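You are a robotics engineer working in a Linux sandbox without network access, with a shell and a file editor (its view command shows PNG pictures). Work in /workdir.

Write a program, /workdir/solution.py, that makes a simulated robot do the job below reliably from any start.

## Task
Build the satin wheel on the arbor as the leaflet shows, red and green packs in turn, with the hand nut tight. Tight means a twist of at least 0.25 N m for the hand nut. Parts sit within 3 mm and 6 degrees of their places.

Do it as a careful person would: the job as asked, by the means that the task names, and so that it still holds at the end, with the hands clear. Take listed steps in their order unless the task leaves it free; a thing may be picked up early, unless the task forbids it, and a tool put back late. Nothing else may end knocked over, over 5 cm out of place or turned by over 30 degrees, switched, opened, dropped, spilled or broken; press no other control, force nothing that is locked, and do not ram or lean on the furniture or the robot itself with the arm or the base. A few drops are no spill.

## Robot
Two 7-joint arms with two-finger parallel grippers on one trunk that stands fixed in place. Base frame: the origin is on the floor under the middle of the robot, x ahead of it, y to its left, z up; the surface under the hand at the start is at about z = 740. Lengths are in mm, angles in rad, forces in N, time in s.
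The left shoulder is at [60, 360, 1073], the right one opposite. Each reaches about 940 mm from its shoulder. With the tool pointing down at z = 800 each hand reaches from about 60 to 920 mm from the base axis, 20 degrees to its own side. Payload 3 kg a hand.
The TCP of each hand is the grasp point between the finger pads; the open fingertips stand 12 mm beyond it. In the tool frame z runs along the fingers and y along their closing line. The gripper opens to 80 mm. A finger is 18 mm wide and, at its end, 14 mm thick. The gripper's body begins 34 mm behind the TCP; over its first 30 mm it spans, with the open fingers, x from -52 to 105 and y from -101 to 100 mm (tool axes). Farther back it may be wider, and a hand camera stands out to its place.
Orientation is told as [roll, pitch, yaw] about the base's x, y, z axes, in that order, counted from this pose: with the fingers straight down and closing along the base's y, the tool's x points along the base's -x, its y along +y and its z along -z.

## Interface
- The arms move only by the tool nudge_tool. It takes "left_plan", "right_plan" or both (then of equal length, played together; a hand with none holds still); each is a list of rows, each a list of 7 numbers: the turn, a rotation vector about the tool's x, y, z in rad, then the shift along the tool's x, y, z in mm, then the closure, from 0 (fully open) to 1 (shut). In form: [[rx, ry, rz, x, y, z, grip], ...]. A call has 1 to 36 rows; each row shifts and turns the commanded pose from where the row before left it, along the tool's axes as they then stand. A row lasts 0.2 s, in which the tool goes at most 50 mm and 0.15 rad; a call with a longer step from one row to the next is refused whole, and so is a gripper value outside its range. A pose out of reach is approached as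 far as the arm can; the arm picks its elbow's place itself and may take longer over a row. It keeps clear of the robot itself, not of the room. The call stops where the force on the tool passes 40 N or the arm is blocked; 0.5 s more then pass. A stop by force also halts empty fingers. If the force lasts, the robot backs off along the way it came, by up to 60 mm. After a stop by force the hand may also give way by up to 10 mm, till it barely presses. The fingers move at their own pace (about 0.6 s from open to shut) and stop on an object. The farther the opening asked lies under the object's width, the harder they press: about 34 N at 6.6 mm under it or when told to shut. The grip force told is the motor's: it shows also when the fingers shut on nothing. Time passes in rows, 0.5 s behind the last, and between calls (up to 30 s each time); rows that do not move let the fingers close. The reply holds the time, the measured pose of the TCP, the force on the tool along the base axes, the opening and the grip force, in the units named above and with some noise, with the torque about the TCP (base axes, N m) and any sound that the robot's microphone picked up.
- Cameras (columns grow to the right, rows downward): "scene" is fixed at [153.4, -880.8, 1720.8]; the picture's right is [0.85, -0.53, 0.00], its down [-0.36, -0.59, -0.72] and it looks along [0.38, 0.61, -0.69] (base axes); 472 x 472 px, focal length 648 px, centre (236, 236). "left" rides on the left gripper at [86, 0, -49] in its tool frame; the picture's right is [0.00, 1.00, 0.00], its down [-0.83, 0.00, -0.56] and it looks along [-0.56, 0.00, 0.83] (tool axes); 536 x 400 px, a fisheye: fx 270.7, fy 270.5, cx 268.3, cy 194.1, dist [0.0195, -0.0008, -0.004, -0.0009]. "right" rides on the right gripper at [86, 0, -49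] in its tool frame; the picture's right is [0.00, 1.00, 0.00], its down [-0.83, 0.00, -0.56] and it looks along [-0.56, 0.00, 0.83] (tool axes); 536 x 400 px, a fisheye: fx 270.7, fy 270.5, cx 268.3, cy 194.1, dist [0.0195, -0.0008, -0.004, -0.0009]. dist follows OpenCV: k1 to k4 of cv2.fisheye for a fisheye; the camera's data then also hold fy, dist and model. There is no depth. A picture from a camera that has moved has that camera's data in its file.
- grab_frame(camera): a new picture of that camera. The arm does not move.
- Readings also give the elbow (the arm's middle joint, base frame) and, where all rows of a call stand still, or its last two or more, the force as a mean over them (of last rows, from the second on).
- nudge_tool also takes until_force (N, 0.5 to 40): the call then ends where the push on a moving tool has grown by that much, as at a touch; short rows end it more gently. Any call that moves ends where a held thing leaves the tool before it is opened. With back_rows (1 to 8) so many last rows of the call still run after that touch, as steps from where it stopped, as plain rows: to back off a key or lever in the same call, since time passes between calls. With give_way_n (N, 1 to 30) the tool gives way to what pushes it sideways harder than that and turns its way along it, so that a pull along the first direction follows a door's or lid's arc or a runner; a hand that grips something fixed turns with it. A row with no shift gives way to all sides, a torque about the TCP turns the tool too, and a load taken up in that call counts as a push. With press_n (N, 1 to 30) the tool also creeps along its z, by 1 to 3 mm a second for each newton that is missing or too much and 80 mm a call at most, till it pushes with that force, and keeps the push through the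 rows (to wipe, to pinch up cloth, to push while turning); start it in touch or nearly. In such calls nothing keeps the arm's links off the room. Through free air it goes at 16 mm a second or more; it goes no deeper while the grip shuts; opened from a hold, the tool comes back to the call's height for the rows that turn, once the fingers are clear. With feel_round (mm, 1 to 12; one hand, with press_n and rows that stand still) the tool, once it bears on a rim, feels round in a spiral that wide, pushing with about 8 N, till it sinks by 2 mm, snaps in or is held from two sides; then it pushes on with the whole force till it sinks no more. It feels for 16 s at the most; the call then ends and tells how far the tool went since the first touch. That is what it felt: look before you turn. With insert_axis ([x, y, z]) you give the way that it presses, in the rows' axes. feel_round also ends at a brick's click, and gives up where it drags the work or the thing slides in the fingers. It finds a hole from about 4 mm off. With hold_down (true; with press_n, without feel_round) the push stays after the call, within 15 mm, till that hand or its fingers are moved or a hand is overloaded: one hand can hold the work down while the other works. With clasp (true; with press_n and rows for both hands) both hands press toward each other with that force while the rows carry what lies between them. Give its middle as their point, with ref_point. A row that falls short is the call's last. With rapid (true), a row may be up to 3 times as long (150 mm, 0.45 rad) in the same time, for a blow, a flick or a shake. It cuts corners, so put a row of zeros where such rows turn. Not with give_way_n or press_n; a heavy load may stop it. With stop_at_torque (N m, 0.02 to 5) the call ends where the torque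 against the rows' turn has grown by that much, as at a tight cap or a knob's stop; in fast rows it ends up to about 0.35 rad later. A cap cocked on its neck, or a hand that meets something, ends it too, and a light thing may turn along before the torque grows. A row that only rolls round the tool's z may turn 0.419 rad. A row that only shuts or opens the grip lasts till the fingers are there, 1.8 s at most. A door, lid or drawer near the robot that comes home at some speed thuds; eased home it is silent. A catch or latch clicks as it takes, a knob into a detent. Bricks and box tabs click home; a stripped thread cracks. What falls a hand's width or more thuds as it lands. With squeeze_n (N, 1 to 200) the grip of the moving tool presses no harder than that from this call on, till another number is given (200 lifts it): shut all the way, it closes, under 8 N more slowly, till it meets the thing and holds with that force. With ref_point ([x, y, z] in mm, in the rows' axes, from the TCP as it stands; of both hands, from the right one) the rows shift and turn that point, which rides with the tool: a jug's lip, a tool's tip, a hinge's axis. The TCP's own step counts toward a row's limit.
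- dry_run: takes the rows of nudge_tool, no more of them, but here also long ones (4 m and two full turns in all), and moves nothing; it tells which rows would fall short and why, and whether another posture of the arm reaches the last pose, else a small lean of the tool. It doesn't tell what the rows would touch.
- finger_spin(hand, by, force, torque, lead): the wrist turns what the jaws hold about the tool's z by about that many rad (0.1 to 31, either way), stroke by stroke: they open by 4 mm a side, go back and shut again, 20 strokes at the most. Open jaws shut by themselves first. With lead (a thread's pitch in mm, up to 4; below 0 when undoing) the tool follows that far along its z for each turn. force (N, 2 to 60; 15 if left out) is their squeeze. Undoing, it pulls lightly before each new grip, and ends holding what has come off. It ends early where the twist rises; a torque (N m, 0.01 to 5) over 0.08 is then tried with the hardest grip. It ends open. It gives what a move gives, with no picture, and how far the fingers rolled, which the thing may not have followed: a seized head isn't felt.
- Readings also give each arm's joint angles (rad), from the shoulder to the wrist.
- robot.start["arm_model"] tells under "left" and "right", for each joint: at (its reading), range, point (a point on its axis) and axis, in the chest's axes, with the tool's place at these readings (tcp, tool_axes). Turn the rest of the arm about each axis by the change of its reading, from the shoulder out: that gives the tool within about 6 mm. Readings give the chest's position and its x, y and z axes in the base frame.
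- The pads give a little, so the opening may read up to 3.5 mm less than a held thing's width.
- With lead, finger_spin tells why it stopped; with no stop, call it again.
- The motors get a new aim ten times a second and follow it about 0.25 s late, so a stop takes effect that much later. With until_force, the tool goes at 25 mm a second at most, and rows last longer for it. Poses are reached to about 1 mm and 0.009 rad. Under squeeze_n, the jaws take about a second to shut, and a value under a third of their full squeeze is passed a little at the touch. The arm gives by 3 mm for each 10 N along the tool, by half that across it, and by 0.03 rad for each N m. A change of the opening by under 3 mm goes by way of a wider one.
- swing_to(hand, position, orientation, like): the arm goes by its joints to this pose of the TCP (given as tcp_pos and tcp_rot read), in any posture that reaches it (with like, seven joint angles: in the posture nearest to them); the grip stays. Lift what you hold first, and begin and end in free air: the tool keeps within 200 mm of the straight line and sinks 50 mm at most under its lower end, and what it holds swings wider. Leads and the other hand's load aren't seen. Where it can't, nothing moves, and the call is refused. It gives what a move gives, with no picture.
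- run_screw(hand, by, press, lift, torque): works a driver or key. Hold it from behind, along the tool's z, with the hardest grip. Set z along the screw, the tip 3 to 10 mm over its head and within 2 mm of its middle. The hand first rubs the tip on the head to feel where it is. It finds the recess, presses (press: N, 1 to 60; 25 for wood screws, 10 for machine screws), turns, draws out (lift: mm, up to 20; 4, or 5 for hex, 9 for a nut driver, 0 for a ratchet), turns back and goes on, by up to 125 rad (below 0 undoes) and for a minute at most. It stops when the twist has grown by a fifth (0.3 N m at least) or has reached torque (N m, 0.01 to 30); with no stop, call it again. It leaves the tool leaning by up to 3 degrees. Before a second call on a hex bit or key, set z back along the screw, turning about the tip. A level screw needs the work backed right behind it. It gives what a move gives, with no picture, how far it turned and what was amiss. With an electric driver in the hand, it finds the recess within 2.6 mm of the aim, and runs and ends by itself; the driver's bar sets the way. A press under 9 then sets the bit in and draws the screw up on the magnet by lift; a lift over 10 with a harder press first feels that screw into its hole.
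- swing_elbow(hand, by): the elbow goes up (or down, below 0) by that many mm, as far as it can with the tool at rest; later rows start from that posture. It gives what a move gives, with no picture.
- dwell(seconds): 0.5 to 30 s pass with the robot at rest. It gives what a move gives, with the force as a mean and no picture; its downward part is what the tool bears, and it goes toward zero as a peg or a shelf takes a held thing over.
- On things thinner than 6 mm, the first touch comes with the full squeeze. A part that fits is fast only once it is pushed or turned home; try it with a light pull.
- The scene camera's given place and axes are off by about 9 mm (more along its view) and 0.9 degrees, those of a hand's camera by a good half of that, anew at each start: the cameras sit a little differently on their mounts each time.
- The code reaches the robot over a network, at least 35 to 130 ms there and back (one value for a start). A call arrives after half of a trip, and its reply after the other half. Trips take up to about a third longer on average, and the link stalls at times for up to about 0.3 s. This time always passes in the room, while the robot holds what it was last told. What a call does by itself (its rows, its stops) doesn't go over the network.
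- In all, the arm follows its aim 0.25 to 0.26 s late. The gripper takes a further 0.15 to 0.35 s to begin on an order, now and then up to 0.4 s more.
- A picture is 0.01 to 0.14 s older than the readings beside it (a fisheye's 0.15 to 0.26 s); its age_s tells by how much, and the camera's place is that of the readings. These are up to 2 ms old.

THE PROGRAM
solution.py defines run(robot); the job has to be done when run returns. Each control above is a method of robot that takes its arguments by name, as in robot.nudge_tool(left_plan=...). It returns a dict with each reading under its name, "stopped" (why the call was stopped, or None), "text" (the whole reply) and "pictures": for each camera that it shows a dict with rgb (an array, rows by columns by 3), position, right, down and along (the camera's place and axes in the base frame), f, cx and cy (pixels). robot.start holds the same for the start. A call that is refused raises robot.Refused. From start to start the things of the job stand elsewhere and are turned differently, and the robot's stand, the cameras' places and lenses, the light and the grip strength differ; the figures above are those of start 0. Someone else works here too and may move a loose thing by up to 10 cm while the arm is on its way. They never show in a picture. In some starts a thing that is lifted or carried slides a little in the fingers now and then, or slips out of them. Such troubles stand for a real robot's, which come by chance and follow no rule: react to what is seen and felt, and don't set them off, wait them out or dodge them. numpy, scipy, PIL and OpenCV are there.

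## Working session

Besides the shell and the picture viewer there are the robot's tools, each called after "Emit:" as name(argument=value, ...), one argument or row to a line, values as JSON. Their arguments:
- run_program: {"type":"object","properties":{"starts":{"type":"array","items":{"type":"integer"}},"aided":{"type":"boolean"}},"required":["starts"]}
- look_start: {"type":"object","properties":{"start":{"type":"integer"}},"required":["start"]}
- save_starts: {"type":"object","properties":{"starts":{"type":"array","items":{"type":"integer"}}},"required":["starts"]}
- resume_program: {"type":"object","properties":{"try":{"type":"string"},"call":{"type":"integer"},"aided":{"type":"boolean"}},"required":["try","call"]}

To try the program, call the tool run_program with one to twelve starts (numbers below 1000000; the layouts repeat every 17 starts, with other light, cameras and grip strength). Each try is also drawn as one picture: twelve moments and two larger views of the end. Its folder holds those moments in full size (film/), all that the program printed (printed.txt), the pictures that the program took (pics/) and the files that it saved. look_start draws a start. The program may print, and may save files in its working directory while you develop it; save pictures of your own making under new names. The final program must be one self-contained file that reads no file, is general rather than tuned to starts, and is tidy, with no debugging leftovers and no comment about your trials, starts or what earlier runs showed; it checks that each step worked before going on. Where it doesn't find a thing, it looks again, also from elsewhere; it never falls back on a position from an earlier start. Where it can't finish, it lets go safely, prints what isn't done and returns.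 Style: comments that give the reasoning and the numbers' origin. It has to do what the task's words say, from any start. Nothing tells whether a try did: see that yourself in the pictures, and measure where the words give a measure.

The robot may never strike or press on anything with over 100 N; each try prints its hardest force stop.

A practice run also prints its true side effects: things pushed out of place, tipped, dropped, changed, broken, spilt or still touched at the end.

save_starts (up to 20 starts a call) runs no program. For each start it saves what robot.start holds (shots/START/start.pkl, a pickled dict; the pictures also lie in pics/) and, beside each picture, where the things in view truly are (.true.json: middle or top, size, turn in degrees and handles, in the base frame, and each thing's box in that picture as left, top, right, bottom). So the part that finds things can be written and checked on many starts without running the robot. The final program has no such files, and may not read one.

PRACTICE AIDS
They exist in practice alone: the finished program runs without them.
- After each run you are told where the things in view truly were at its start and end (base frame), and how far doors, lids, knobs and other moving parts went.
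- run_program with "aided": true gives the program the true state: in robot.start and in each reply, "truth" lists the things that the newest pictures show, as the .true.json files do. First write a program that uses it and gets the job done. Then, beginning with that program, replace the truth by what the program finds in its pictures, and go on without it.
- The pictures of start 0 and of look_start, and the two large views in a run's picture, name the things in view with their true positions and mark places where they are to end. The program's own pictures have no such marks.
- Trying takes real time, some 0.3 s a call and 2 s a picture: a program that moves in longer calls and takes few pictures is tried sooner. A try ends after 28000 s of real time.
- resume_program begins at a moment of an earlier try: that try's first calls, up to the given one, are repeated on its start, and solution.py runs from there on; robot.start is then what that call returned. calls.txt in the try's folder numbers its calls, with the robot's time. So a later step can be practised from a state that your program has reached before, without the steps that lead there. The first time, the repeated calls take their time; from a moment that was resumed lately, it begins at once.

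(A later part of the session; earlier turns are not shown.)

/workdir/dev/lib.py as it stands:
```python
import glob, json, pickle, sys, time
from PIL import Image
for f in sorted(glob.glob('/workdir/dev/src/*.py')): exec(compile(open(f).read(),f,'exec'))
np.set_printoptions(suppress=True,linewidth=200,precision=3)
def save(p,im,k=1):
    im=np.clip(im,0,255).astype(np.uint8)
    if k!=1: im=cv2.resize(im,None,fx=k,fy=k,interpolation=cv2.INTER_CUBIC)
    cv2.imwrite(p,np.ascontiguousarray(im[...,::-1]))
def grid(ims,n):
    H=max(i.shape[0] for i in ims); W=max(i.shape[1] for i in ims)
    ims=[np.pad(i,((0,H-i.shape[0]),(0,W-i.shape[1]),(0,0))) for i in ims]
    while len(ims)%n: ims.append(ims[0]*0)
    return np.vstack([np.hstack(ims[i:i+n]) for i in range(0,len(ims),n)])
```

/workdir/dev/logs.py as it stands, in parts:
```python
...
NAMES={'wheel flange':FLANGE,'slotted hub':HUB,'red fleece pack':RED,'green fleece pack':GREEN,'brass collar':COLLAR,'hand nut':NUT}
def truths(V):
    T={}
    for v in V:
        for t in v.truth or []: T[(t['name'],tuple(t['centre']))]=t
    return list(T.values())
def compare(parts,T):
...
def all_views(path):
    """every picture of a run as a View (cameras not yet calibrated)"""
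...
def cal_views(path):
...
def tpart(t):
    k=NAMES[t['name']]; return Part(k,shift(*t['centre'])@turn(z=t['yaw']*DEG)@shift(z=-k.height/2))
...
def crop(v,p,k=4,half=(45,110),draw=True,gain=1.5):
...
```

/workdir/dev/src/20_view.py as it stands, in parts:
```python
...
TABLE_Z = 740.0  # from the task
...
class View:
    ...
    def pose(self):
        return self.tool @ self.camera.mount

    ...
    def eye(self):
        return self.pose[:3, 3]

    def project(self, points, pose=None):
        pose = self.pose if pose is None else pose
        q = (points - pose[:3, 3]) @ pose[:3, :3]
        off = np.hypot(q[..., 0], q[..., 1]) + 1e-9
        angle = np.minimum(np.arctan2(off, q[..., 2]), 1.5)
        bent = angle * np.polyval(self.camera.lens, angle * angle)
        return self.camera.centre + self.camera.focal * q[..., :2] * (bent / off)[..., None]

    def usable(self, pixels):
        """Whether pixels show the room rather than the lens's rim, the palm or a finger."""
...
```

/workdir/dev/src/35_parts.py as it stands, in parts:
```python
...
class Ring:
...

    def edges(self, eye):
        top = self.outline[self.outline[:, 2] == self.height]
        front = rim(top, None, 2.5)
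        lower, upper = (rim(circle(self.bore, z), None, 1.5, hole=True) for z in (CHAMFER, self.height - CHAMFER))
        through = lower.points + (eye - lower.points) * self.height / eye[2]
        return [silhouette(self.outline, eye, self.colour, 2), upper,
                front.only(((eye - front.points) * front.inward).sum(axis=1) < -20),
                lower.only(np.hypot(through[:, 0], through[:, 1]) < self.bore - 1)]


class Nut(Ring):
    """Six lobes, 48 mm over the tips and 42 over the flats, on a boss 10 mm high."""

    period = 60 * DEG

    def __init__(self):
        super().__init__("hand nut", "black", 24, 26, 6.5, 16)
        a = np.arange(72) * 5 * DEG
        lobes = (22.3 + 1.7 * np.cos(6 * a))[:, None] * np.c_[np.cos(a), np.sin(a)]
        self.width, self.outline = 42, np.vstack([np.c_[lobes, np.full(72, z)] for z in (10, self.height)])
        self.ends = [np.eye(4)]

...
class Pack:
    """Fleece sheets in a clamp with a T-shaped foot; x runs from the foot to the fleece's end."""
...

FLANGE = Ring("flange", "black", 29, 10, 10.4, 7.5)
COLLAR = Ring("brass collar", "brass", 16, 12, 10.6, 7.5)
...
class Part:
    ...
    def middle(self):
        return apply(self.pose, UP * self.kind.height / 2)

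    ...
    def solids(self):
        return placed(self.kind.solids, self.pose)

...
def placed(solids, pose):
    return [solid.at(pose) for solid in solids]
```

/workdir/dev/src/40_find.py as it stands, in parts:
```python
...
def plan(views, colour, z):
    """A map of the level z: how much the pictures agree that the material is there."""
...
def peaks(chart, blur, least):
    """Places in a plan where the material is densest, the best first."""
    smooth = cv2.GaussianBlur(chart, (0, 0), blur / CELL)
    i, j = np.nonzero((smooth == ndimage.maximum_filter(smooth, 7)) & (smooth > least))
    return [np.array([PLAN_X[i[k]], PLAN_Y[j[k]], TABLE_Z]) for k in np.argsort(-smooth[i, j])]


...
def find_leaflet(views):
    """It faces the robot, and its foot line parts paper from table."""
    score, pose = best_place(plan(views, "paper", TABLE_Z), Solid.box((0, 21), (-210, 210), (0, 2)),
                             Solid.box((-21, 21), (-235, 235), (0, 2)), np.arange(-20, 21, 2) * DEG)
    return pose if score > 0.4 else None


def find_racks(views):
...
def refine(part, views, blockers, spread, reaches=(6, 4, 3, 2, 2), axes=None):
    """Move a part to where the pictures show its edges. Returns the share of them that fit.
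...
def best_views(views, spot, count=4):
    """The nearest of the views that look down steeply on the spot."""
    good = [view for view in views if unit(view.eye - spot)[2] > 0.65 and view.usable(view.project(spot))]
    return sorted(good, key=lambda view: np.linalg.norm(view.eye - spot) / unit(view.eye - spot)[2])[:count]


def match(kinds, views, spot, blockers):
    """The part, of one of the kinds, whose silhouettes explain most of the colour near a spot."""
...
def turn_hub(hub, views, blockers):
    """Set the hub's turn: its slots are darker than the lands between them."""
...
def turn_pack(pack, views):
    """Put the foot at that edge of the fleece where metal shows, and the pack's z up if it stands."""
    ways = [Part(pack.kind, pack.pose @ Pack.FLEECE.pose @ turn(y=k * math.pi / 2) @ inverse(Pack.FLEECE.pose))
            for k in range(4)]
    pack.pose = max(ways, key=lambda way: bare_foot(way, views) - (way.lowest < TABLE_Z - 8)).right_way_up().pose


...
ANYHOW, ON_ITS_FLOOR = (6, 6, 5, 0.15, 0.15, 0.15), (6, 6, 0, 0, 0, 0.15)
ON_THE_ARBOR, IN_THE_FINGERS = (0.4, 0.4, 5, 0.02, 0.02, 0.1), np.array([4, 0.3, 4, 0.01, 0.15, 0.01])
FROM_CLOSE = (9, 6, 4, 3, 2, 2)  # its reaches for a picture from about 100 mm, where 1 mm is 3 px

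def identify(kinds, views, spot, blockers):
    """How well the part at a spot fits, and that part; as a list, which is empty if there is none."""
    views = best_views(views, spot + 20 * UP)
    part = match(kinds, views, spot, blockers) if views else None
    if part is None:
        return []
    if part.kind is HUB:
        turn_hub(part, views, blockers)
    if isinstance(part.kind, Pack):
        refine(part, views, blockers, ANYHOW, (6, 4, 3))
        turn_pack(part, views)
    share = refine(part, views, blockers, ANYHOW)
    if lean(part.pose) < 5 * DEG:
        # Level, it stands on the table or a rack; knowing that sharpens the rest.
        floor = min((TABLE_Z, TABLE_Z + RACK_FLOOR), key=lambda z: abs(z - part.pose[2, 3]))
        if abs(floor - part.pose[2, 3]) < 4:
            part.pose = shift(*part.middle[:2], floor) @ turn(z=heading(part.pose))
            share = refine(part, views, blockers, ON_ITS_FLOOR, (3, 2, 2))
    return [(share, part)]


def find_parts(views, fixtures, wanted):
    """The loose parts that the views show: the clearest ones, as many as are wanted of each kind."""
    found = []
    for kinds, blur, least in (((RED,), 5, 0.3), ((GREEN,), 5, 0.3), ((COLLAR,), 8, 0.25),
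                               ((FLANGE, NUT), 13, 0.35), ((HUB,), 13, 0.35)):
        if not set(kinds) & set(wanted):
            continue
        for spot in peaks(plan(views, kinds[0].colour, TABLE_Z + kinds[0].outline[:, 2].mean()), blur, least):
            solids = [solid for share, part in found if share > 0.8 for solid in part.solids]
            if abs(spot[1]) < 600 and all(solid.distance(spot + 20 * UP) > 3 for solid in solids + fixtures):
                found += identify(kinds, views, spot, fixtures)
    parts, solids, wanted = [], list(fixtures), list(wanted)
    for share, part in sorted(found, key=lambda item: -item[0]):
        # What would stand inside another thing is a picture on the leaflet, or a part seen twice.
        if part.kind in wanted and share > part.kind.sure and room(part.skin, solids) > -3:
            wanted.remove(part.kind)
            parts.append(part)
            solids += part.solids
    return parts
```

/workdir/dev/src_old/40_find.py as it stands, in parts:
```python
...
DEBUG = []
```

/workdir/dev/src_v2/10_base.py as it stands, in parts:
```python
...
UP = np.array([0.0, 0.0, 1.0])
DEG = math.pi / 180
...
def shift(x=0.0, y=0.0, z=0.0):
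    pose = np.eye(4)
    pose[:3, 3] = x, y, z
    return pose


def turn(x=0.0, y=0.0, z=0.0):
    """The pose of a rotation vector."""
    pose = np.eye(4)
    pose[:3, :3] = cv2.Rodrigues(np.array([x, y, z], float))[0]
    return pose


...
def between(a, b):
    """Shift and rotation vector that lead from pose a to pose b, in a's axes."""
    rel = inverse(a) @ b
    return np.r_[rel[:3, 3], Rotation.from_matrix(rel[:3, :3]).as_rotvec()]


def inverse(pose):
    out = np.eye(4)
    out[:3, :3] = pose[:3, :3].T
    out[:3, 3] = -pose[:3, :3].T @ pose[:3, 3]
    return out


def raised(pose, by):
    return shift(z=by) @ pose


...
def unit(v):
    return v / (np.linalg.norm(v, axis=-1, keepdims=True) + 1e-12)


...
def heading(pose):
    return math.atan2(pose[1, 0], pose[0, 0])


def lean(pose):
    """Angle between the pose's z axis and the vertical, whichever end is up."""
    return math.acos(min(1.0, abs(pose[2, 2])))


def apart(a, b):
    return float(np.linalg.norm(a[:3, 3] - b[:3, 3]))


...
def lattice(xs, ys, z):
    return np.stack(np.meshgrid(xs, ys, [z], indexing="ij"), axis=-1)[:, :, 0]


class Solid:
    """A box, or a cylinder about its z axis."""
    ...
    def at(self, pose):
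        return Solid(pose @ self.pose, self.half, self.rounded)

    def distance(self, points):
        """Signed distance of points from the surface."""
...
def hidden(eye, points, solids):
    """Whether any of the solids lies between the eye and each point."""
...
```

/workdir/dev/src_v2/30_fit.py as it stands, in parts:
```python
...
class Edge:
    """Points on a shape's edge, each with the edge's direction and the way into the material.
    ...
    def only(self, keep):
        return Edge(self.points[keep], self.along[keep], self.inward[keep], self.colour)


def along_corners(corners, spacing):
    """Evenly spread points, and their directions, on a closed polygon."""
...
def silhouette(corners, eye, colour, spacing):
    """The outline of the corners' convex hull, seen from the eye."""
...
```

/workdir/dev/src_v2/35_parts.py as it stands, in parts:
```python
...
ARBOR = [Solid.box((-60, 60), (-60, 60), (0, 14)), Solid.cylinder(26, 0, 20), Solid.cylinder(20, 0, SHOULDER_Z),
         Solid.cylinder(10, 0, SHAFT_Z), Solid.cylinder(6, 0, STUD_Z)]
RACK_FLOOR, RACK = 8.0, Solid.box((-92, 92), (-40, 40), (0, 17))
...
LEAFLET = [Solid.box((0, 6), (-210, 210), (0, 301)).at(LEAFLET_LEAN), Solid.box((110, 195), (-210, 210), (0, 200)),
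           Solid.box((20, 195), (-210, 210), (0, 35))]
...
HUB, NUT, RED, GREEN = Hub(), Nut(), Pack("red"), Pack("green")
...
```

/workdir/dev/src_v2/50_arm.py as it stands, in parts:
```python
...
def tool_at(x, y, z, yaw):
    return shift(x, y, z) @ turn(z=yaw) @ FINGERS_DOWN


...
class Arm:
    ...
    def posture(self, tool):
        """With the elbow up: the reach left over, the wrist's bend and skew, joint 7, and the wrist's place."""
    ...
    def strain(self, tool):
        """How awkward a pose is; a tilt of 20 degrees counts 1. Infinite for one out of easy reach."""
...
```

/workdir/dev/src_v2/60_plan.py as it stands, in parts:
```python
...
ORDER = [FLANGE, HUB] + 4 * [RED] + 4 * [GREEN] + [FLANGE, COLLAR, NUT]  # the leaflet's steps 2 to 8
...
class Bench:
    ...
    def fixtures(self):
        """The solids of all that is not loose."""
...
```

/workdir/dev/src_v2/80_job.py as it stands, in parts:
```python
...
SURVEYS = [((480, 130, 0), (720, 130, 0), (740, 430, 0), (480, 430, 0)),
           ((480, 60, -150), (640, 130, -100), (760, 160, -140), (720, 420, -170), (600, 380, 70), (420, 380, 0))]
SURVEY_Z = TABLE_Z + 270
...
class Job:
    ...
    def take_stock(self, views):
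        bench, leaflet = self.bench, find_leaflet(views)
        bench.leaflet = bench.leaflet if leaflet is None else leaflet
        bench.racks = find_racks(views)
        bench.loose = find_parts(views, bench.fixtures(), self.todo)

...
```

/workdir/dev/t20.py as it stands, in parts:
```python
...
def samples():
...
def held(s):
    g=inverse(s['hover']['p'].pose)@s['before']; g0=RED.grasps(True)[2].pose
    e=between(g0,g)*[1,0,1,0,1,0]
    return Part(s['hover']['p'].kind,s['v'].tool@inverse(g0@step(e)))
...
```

View /workdir/viz/a.png

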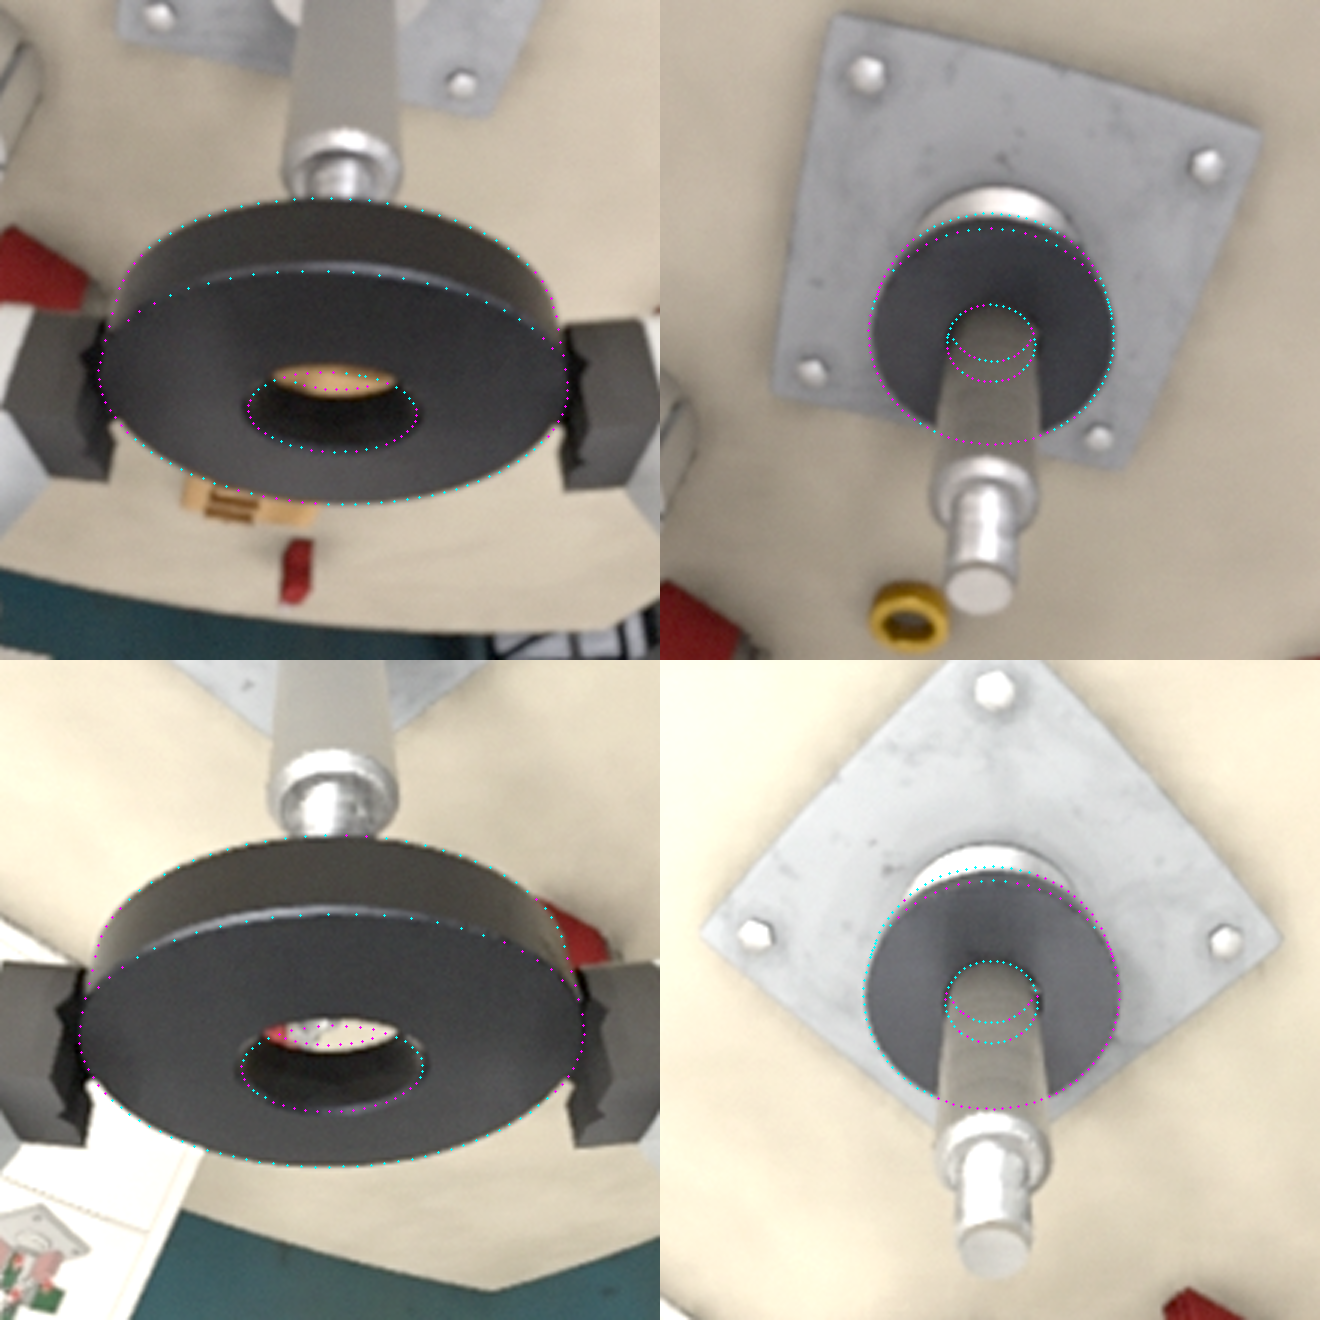

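```bash
cd /workdir; cat > dev/ed.py <<'E'
def sub(f,a,b):
    p='/workdir/dev/src/'+f; s=open(p).read(); assert s.count(a)==1,(f,a,s.count(a)); open(p,'w').write(s.replace(a,b))
def cut(f,a,b,new):
    p='/workdir/dev/src/'+f; s=open(p).read(); assert s.count(a)==1,(f,a,s.count(a)); i=s.index(a); j=s.index(b,i+1) if b else len(s); open(p,'w').write(s[:i]+new+s[j:])
E
python3 - <<'E'
exec(open('/workdir/dev/ed.py').read())
cut('35_parts.py','    def edges(self, eye):\n        # Seen from','FLANGE = Ring','''    def edges(self, eye):
        # Seen from the foot's side, too little of the fleece shows beside the clamp to tell its colour.
        fleece = silhouette(self.outline, eye, self.colour, 2)
        edges = [fleece.only(~hidden(eye, fleece.points, [Solid(self.CLAMP.pose, (3, 8, 19)), self.HEAD]))]
        near = np.linalg.norm(eye) < 200  # only then are the foot's edges some pixels apart
        corners = self.CLAMP.corners()
        for face, spacing in (((1, 3, 7, 5), 0.7), ((0, 4, 6, 2), 0.7), ((0, 1, 5, 4), 2), ((2, 6, 7, 3), 2)):
            points, along = along_corners(corners[list(face)], spacing)
            outward = np.cross(along[-1], along[0]) * -1
            if (eye - points[0]) @ outward > 15:
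                border = Edge(points, along, np.cross(along, outward))
                seam = border.only(border.inward[:, 0] < -0.5)
                edges.append(Edge(seam.points, seam.along, -seam.inward, self.colour))
                edges += [border] if near else []
        if near:
            head = silhouette(self.HEAD.corners(), eye, None, 1.2)
            edges.append(head.only((head.points[:, 2] < 35) & ~hidden(eye, head.points, self.solids[:2])))
        return edges


''')
sub('35_parts.py','''            outward = np.cross(along[-1], along[0]) * -1
''','''            outward = unit(corners[list(face)].mean(axis=0) - self.CLAMP.middle)
''')
E
python3 - <<'E'
exec(open('/workdir/dev/lib.py').read())
c=Pack.CLAMP.corners()
for f in ((1, 3, 7, 5),(0, 4, 6, 2),(0, 1, 5, 4),(2, 6, 7, 3)):
    p,a=along_corners(c[list(f)],2); o=unit(c[list(f)].mean(0)-Pack.CLAMP.middle); print(o, ((c[list(f)].mean(0)-p)*np.cross(a,o)).sum(1).min())
E
python3 dev/t23.py
```

```text
[0. 0. 1.] 3.3499999999995427
[ 0.  0. -1.] 3.3499999999995445
[ 0. -1.  0.] 3.349999999999344
[0. 1. 0.] 3.349999999999346
136 hover 1.00 free 1.00 [ 0.2  0.1 -0.3  0.2 -0.   0.1] 8 up 0.58
    142 hand 0.97>0.93(-0.1 0.5 -0.0) 0.00>0.93(0.1 0.4 -0.1) 0.05>0.96(-1.1 1.1 0.4) 0.00>0.96(-1.1 1.1 0.4) 0.19>0.93(0.1 0.4 -0.1) 0.20>0.96(-1.1 1.1 0.4)
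155 hover 0.98 free 0.98 [-0.1  0.1  0.1  0.2  0.   0. ] 8 up 0.53
    161 hand 0.86>0.86(-2.3 1.8 0.6) 0.00>0.86(0.3 0.2 -0.4) 0.08>0.86(-2.4 1.8 0.5) 0.00>0.86(-2.4 1.8 0.6) 0.10>0.86(0.4 0.2 -0.4) 0.33>0.86(-2.4 1.8 0.6)
174 hover 1.00 free 1.00 [ 0.4  0.1 -0.3  0.1 -0.2  0.1] 8 up 0.55
    180 hand 0.92>0.89(2.2 -1.0 -0.7) 0.00>0.88(2.2 -1.0 -0.7) 0.06>0.89(0.6 -0.1 -0.3) 0.00>0.96(-0.6 0.6 0.3) 0.03>0.88(2.3 -1.1 -0.7) 0.27>0.85(-0.4 0.5 0.0)
194 hover 1.00 free 1.00 [ 0.4  0.   0.2  0.  -0.7 -0. ] 8 up 0.55
    201 hand 1.00>1.00(-0.7 1.0 0.1) 0.00>1.00(-0.6 1.0 0.1) 0.00>1.00(-0.8 1.1 0.1) 0.00>1.00(-0.9 1.1 0.2) 0.16>1.00(-0.0 0.6 -0.2) 0.16>1.00(-0.8 1.1 0.1)
217 hover 1.00 free 1.00 [ 0.7  0.  -0.3  0.  -0.6  0.1] 8 up 0.55
    223 hand 0.83>0.83(-0.2 -0.0 -0.3) 0.00>0.79(0.2 -0.2 -0.4) 0.00>0.79(-0.5 0.2 -0.2) 0.00>0.91(-3.5 2.0 0.9) 0.03>0.76(0.2 -0.2 -0.5) 0.20>0.86(-3.5 1.9 0.8)
238 hover 1.00 free 1.00 [ 0.2  0.2 -0.2  0.3 -0.1  0.1] 8 up 0.55
    244 hand 0.90>0.86(0.5 -0.1 -0.1) 0.00>0.83(0.5 -0.1 -0.2) 0.00>0.86(0.5 -0.1 -0.2) 0.00>0.86(0.5 -0.1 -0.1) 0.15>0.90(0.5 -0.1 -0.1) 0.19>0.86(0.5 -0.1 -0.1)
286 hover 0.98 free 0.98 [ 0.4  0.1 -0.6  0.2 -0.1  0.1] 8 up 0.55
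367 hover 0.98 free 1.00 [ 0.4 -0.1 -0.6 -0.1 -0.  -0.1] 8 up 0.55
    373 hand 0.92>0.92(-0.3 0.8 0.2) 0.00>0.88(-0.3 0.8 0.2) 0.00>0.92(-2.3 2.1 0.9) 0.27>0.92(-2.4 2.1 1.0) 0.14>0.88(-0.2 0.8 0.2) 0.13>0.92(-2.4 2.1 1.0)
415 hover 0.98 free 1.00 [ 0.3  0.  -0.5 -0.   0.   0. ] 8 up 0.53
    421 hand 0.89>0.89(0.1 0.7 0.1) 0.00>0.89(0.2 0.7 0.1) 0.08>0.88(-2.9 2.6 1.1) 0.00>0.88(-2.9 2.5 1.2) 0.10>0.90(0.6 0.5 -0.1) 0.13>0.88(-2.9 2.6 1.1)
505 hover 0.97 free 0.98 [ 0.3 -0.  -0.4 -0.1 -0.1 -0. ] 8 up 0.53
544 hover 0.97 free 0.97 [-0.3 -0.4  0.4 -0.5  0.1 -0.1] 8 up 0.55
628 hover 1.00 free 1.00 [ 0.1  0.  -0.3  0.   0.1  0. ] 8 up 0.55
    634 hand 0.88>0.85(0.2 0.3 0.1) 0.00>0.85(0.2 0.3 0.1) 0.00>0.85(0.1 0.3 0.1) 0.00>0.85(0.1 0.3 0.1) 0.14>0.85(0.2 0.3 0.1) 0.16>0.85(0.1 0.3 0.1)
145 hover 1.00 free 1.00 [ 0.3  0.   0.2  0.  -0.6 -0. ] 8 up 0.56
    151 hand 0.91>0.91(0.2 0.7 0.2) 0.11>0.91(0.2 0.7 0.2) 0.11>0.91(0.2 0.7 0.2) 0.11>0.91(0.2 0.7 0.2) 0.24>0.91(0.2 0.7 0.2) 0.43>0.91(0.2 0.7 0.2)
162 hover 1.00 free 1.00 [ 0.   0.   0.2  0.1 -0.2  0. ] 8 up 0.76
    168 hand 0.92>0.96(0.0 0.2 -0.3) 0.00>0.96(0.0 0.2 -0.4) 0.06>0.96(0.0 0.2 -0.3) 0.00>0.92(-0.0 0.2 -0.4) 0.15>0.92(0.0 0.2 -0.4) 0.23>0.92(0.0 0.2 -0.4)
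274 hover 0.98 free 1.00 [ 0.4  0.   0.4  0.1 -0.8 -0.1] 8 up 0.74
    280 hand 0.92>0.92(-0.9 0.7 -0.2) 0.00>0.93(-0.8 0.7 -0.2) 0.10>0.96(-1.0 0.8 -0.1) 0.00>0.88(-1.6 1.0 0.6) 0.14>0.93(-0.9 0.7 -0.1) 0.25>0.96(-1.1 0.8 -0.0)
294 hover 1.00 free 1.00 [0.3 0.1 0.3 0.1 0.1 0. ] 8 up 0.63
    300 hand 0.13>0.28(4.4 -3.4 -9.3) 0.08>0.25(0.7 -11.7 -3.1) 0.43>0.35(-2.3 6.2 1.8) 0.23>0.00(-3.1 6.0 6.8) 0.34>0.38(9.8 -6.0 -9.1) 0.17>0.28(-0.4 1.7 -3.8)
```

```bash
cd /workdir; cat dev/t16.py; cat > dev/t23.py <<'E'
__name__='x'; exec(open('dev/t20.py').read())
S=samples(); ims=[]; AR={r:placed(ARBOR,cal_views('runs/'+r)[2]) for r in('010_start5','010_start10')}
for s in S[:-1]:
    v=s['v']
    if s['who']=='hover':
        r=refine(s['p'],[v],[],ON_ITS_FLOOR,FROM_CLOSE); o=[]
        for dz,dx,dy in((8,0,0),(-8,0,0),(8,1,0),(0,0,3)):
            w=Part(s['p'].kind,raised(s['p'].pose,dz)@shift(0,dy)); w.pose=shift(*((v.eye-w.middle)*[1,1,0]*dz*(1-dx)/(v.eye-w.middle)[2]))@w.pose; r3=refine(w,[v],[],ANYHOW,FROM_CLOSE); o.append('%.2f(%.1f)'%(r3,apart(w.pose,s['p'].pose)))
        if s['n']%3==0: print(s['n'],*o)
    else:
        s['p']=p=held(s); o=[]
        for d in((0,0,0),(0,4,0),(0,-4,0),(0,0,.15),(0,0,-.15),(3,0,0)):
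            q=Part(p.kind,v.tool@shift(d[0],0,d[1])@turn(y=d[2])@inverse(v.tool)@p.pose); r2=refine(q,[v],AR[s['run']],IN_THE_FINGERS,FROM_CLOSE,v.tool)
            e=between(p.pose@shift(-27),q.pose@shift(-27)); o.append('%.2f(%.1f %.1f %.1f)'%(r2,e[0],e[2],e[4]*57))
        print('   ',s['n'],'hand',' '.join(o))
E
python3 dev/t23.py
```

```text
exec(open('dev/logs.py').read())
for run in sys.argv[1:]:
    V,arms,P,out=cal_views('runs/'+run); T=truths(V)
    print(run,P[:2,3],heading(P)/DEG,[(o[1][:2,3].round(1),round(o[2],2),round(o[3],2)) for o in out.values()])
    for name,W in (('all',V[:20]),('s0',V[2:10]),('s1',V[20:])):
        t1=time.time(); L=find_leaflet(W); R=find_racks(W); t2=time.time()
        DEBUG.clear(); parts=find_parts(W,placed(ARBOR,P)+(placed(LEAFLET,L) if L is not None else [])); t3=time.time()
        print('  ',name,L is not None and L[:2,3],len(R),compare(parts,T),np.round([t2-t1,t3-t2],1))
        print('     ',' '.join(f"{f[1].kind.name[:3]}{'' if f[1] in parts else '*'}:{f[0]:.2f}" for s,f in DEBUG if f and f[0]>0.35))
    142 hand 0.93(-0.4 0.7 0.1) 0.93(-0.4 0.7 0.1) 0.93(-0.4 0.7 0.1) 0.93(-0.5 0.7 0.1) 0.93(-0.3 0.6 0.1) 0.93(-0.5 0.7 0.1)
    161 hand 0.86(-0.3 0.6 -0.1) 0.86(-0.2 0.5 -0.2) 0.86(-0.4 0.7 -0.1) 0.86(-0.5 0.7 -0.1) 0.86(-0.1 0.5 -0.2) 0.86(-0.5 0.7 -0.1)
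174 1.00(0.4) 1.00(0.6) 1.00(0.4) 1.00(0.5)
    180 hand 0.88(-0.2 0.4 0.1) 0.88(-0.1 0.3 -0.0) 0.88(-0.3 0.4 0.1) 0.88(-0.4 0.5 0.1) 0.85(-0.1 0.3 -0.1) 1.00(-0.3 0.4 0.2)
    201 hand 1.00(-0.3 0.8 -0.1) 1.00(-0.2 0.7 -0.1) 1.00(-0.3 0.8 -0.0) 1.00(-0.4 0.8 -0.0) 1.00(-0.2 0.7 -0.1) 1.00(-0.4 0.8 -0.0)
    223 hand 0.82(-1.2 0.6 -0.0) 0.91(-1.1 0.5 0.1) 0.91(-1.4 0.7 0.1) 0.86(-1.4 0.7 0.1) 0.82(-1.0 0.5 -0.0) 0.83(-1.3 0.7 -0.0)
    244 hand 0.86(-0.5 0.5 0.3) 0.86(-0.4 0.4 0.3) 0.83(-0.5 0.5 0.2) 0.83(-0.6 0.6 0.3) 0.86(-0.3 0.3 0.2) 0.83(-0.6 0.6 0.3)
    373 hand 0.92(-0.5 1.0 0.3) 0.92(-0.4 0.9 0.3) 0.88(-0.7 1.1 0.4) 0.88(-0.7 1.1 0.4) 0.92(-0.4 0.9 0.3) 0.88(-0.7 1.1 0.4)
    421 hand 0.88(-3.2 2.7 1.3) 0.88(-3.0 2.6 1.2) 0.88(-3.3 2.8 1.3) 0.88(-3.5 2.9 1.4) 0.89(-2.8 2.5 1.0) 0.88(-3.4 2.9 1.4)
    634 hand 0.85(-0.2 0.5 0.2) 0.85(-0.2 0.5 0.2) 0.85(-0.3 0.6 0.2) 0.85(-0.3 0.6 0.3) 0.85(-0.1 0.5 0.2) 0.85(-0.3 0.6 0.3)
    151 hand 0.91(0.1 0.7 0.3) 0.91(0.1 0.7 0.3) 0.91(0.1 0.7 0.2) 0.91(0.1 0.7 0.3) 0.91(0.1 0.7 0.2) 0.91(0.1 0.7 0.3)
162 0.93(5.3) 1.00(3.1) 1.00(0.3) 1.00(0.2)
    168 hand 0.92(-0.0 0.2 -0.4) 0.96(-0.0 0.2 -0.3) 0.92(-0.0 0.2 -0.4) 0.92(-0.0 0.2 -0.4) 0.92(-0.0 0.2 -0.4) 0.96(-0.0 0.2 -0.3)
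    280 hand 0.93(-0.7 0.6 -0.3) 0.93(-0.6 0.6 -0.3) 0.93(-0.7 0.6 -0.3) 0.93(-0.7 0.6 -0.3) 0.93(-0.6 0.5 -0.3) 0.93(-0.7 0.6 -0.3)
294 1.00(0.9) 1.00(0.1) 1.00(0.7) 1.00(0.4)
```

```bash
cd /workdir; python3 - <<'E'
exec(open('/workdir/dev/ed.py').read())
cut('40_find.py','def identify(','def find_parts','''def identify(kinds, views, spot, blockers, racks):
    """How well the part at a spot fits, and that part; as a list, which is empty if there is none."""
    views = best_views(views, spot + 20 * UP)
    part = match(kinds, views, spot, blockers) if views else None
    if part is None:
        return []
    if part.kind is HUB:
        turn_hub(part, views, blockers)
    if isinstance(part.kind, Pack):
        refine(part, views, blockers, ANYHOW, (6, 4, 3))
        turn_pack(part, views)
    share = refine(part, views, blockers, ANYHOW)
    if lean(part.pose) < 8 * DEG:
        # Level, it most likely stands on the table or a rack; knowing that sharpens the rest.
        racked = any(RACK.at(rack).distance(np.r_[part.middle[:2], TABLE_Z + 1]) < 0 for rack in racks)
        level = Part(part.kind, shift(*part.middle[:2], TABLE_Z + racked * RACK_FLOOR) @ turn(z=heading(part.pose)))
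        level_share = refine(level, views, blockers, ON_ITS_FLOOR)
        if level_share > share - 0.1:
            return [(level_share, level)]
    return [(share, part)]


''')
sub('40_find.py','def find_parts(views, fixtures, wanted):','def find_parts(views, fixtures, racks, wanted):')
sub('40_find.py','identify(kinds, views, spot, fixtures)','identify(kinds, views, spot, fixtures, racks)')
sub('80_job.py','find_parts(views, bench.fixtures(), self.todo)','find_parts(views, bench.fixtures(), bench.racks, self.todo)')
E
cat > dev/t16.py <<'E'
exec(open('dev/logs.py').read())
_id=identify; DEBUG=[]
def identify(*a):
    r=_id(*a); DEBUG.extend(r); return r
def surveys(run,V):
    if run[:3]=='009': return [('all',V[:20]),('s0',V[2:10]),('s1',V[20:])]
    out=[('all',V[:20])]; n=0; start=0
    for l in open(f'runs/{run}/debug.txt'):
        w=l.split()
        if w and w[0].isdigit(): n=int(w[0])
        if w and w[0]=='SETBACK': start=n
        if w and w[0]=='STOCK' and start: out.append((n,[v for v in V if start<v.n<=n and v.tool[2,3]>900]))
    return out
for run in sys.argv[1:]:
    V,arms,P,out=cal_views('runs/'+run); print(run); L0=find_leaflet(V[:20])
    for name,W in surveys(run,V):
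        T=truths(W); M=[t for t in T if t['name'] in NAMES and np.hypot(*(t['centre'][:2]-P[:2,3]))<55 and t['centre'][2]>780]; T=[t for t in T if t not in M]
        t1=time.time(); R=find_racks(W); t2=time.time()
        DEBUG.clear(); parts=find_parts(W,placed(ARBOR,P)+placed(LEAFLET,L0)+[s for t in M for s in tpart(t).solids],R,ORDER); t3=time.time()
        print('  ',name,len(W),len(R),compare(parts,T),'%.0fs'%(t3-t1),' '.join(f"{p.kind.name[:2]}{'' if p in parts else '*'}{s*100:.0f}" for s,p in DEBUG if (s>0.35 and p not in parts) or (p in parts and s<0.85)),flush=True)
E
python3 dev/t16.py 009_start12 009_start13 009_start15 009_start1 > /tmp/a.txt 2>&1 & python3 dev/t16.py 010_start10 010_start5 > /tmp/b.txt 2>&1; wait; cat /tmp/a.txt /tmp/b.txt | cut -c1-330
```

```text
009_start12
   all 20 2 [] 7s hu*48 hu*36
   s0 8 2 [] 4s hu*36
   s1 12 2 [('red pack', [842.0, 311.0, 760.0], array([-1.6,  1.3, -0.9]), -10.3, 11.1)] 6s re58 hu*54
009_start13
   all 20 2 [('green pack', [819.0, -204.0, 760.0], array([-2. , -0.7, -0.5]), 0.1, 0.0)] 6s hu*55 hu*50
   s0 8 2 [('green pack', [826.0, -4.0, 760.0], array([-1.7,  0.1, -0.5]), -0.7, 0.0), ('green pack', [819.0, -204.0, 760.0], array([-1.8, -0.6, -0.5]), 0.0, 0.0)] 6s hu*51
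   s1 12 2 [('MISSING', 'green fleece pack', [919.0, -267.0, 760.0])] 6s hu*40 hu*49 hu*41 hu*43 hu*46 hu*52 hu*56
009_start15
   all 20 2 [('red pack', [853.0, 357.0, 760.0], array([-1.5,  1.7, -0.5]), 0.6, 0.0)] 7s 
   s0 8 2 [('red pack', [853.0, 357.0, 760.0], array([-1.5,  1.7, -0.5]), 0.6, 0.0)] 5s hu*36
   s1 12 2 [('MISSING', 'red fleece pack', [853.0, 357.0, 760.0]), ('EXTRA', 'red pack', array([871., 359., 742.]))] 5s re75 re82 gr77 hu*46
Traceback (most recent call last):
  File "/workdir/dev/t16.py", line 15, in <module>
    V,arms,P,out=cal_views('runs/'+run); print(run); L0=find_leaflet(V[:20])
                 ~~~~~~~~~^^^^^^^^^^^^^
  File "<string>", line 72, in cal_views
  File "/workdir/dev/src/40_find.py", line 86, in calibrate
    camera = views[0].camera
             ~~~~~^^^
IndexError: list index out of range
010_start10
   all 20 1 [] 6s hu*50 hu*41
   118 10 1 [('MISSING', 'red fleece pack', [571.0, 452.0, 760.0]), ('EXTRA', 'red pack', array([540., 453., 770.]))] 4s re84 hu*55 hu*54
   271 10 1 [('MISSING', 'red fleece pack', [571.0, 452.0, 760.0]), ('EXTRA', 'red pack', array([541., 453., 769.]))] 6s re84 hu*55 hu*53
   418 10 1 [] 6s fl*90 hu*55 hu*45
   508 22 1 [] 8s hu*53 hu*61
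010_start5
   all 20 2 [('red pack', [592.0, 494.0, 760.0], array([-1.9,  0.6, -0.5]), 0.3, 0.0)] 7s gr84 hu*41 hu*38
   116 10 2 [('red pack', [592.0, 494.0, 760.0], array([-1.8,  0.9, -0.5]), 0.8, 0.0)] 6s gr84 hu*35
   283 10 2 [] 7s ha*36 hu*43 hu*41 hu*38
   364 22 2 [] 10s hu*49
   412 10 2 [] 8s hu*45 hu*43 hu*49 hu*36
   502 22 2 [('green pack', [804.0, -241.0, 760.0], array([-0.4, -1.6, -0.5]), -0.3, 0.0)] 9s 
   541 10 2 [] 7s gr85 hu*48 hu*46 hu*38
   625 22 2 [] 10s hu*45
   673 10 2 [('green pack', [804.0, -241.0, 760.0], array([-0.3, -1.7, -0.5]), -0.4, 0.0)] 8s hu*45 hu*48 hu*38
```

```bash
cd /workdir; cat > dev/t24.py <<'E'
exec(open('dev/logs.py').read())
V,arms,P,out=cal_views('runs/010_start10'); W=[v for v in V if 82<v.n<=118 and v.tool[2,3]>900]
spot=np.array([571,452,740.]); B=best_views(W,spot+20*UP); print([(v.n,v.eye.round()) for v in B])
print([t for t in truths(W) if abs(t['centre'][1]-452)<60])
for sp in peaks(plan(W,'red',760),5,0.3):
    if np.linalg.norm(sp-spot)<70:
        p=match((RED,),B,sp,[]); print(sp,p.middle.round(),heading(p.pose)/DEG,lean(p.pose)/DEG); r=identify((RED,),W,sp,[],find_racks(W)); q=r[0][1]; print(r[0][0],q.pose.round(2))
save('viz/a.png',grid([crop(v,q,k=4,half=(55,55),gain=1) for v in B],4))
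E
python3 dev/t24.py
```

```text
[(96, array([ 397.,  418., 1060.]))]
[{'name': 'red fleece pack', 'centre': [571.0, 452.0, 760.0], 'size': [60.0, 16.0, 39.0], 'yaw': 174.0, 'tilt': 0, 'foot_top_z': [740.0, 779.0]}]
[567. 452. 740.] [547. 452. 764.] 0.0 17.188733853924706
0.8449612403100775 [[  0.9    0.13  -0.41 548.28]
 [ -0.13   0.99   0.01 452.33]
 [  0.41   0.05   0.91 751.96]
 [  0.     0.     0.     1.  ]]
```

```bash
cd /workdir; cat > dev/t25.py <<'E'
exec(open('dev/logs.py').read())
V,arms=all_views('runs/010_start10'); arm=arms['left']; v0=V[2]; v0=[v for v in V if v.hand=='left' and v.opening>78][1]
spots=lattice(np.arange(420,961,30),np.arange(-570,571,30),760).reshape(-1,3)
spots=spots[np.hypot(spots[:,0]-60,np.abs(spots[:,1])-360)<960]
w=np.where((spots[:,0]>470)&(np.abs(spots[:,1])<510),1,0.4)
def cover(x,y,yaw):
    tool=tool_at(x,y,SURVEY_Z,yaw*DEG); v0.usable(np.zeros((1,2))); t=v0.tool; v0.tool=tool
    out=[]
    for m in(1,-1):
        s=spots*[1,m,1]; d=unit(v0.eye-s); ok=(d[:,2]>0.65)
        for o in((20,0,0),(-20,0,0),(0,20,0),(0,-20,0)): ok&=v0.usable(v0.project(s+o))
        out.append(d*[1,m,1]*ok[:,None])
    v0.tool=t; return out
C={}
for x in range(400,801,40):
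  for y in range(40,561,60):
    for yaw in range(-180,91,30):
        t=tool_at(x,y,SURVEY_Z,yaw*DEG)
        if arm.strain(t)<0.55 and arm.posture(t).slack>25: C[x,y,yaw]=cover(x,y,yaw)
print(len(C))
def score(keys,show=False):
    D=np.array([d for k in keys for d in C[k]]); ok=np.linalg.norm(D,axis=2)>0.5
    cs=np.einsum('aik,bik->abi',D,D); cs=np.where(ok[:,None]&ok[None],cs,1); ang=np.arccos(np.clip(cs.min(axis=(0,1)),-1,1))/DEG
    n=ok.sum(0); q=np.minimum(ang,55)/55+0.25*np.minimum(n,4)
    if show: print('n<2',(w*(n<2)).sum()/w.sum(),'n<3',(w*(n<3)).sum()/w.sum(),'ang<30',(w*(ang<30)).sum()/w.sum())
    return (w*np.sqrt(q)).sum()/w.sum()
for S in (SURVEYS[0],SURVEYS[0]+SURVEYS[1]):
    for k in S: C.setdefault(k,cover(*k))
    print(score(S,True))
rng=np.random.default_rng(0); K=list(C)
for N in(6,7):
    S=[K[i] for i in rng.choice(len(K),N)]
    for it in range(3):
        for i in range(N): S[i]=max(K,key=lambda k:score(S[:i]+[k]+S[i+1:]))
    print(sorted(S),score(S,True))
E
python3 dev/t25.py
```

```text
915
n<2 0.25316455696202533 n<3 0.7262658227848102 ang<30 0.25316455696202533
1.037022450062685
n<2 0.08544303797468351 n<3 0.1462025316455696 ang<30 0.13987341772151898
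1.291180145030608
n<2 0.0050632911392405056 n<3 0.18386075949367084 ang<30 0.017721518987341773
[(480, 280, 0), (680, 220, -120), (720, 520, -90), (760, 100, -30), (760, 340, 30), (760, 400, -120)] 1.334897076258373
n<2 0.0075949367088607575 n<3 0.053481012658227835 ang<30 0.0189873417721519
[(480, 400, 0), (520, 100, 0), (720, 40, -60), (720, 460, -90), (760, 340, -60), (760, 340, 60), (800, 220, 30)] 1.3737748644773167
```

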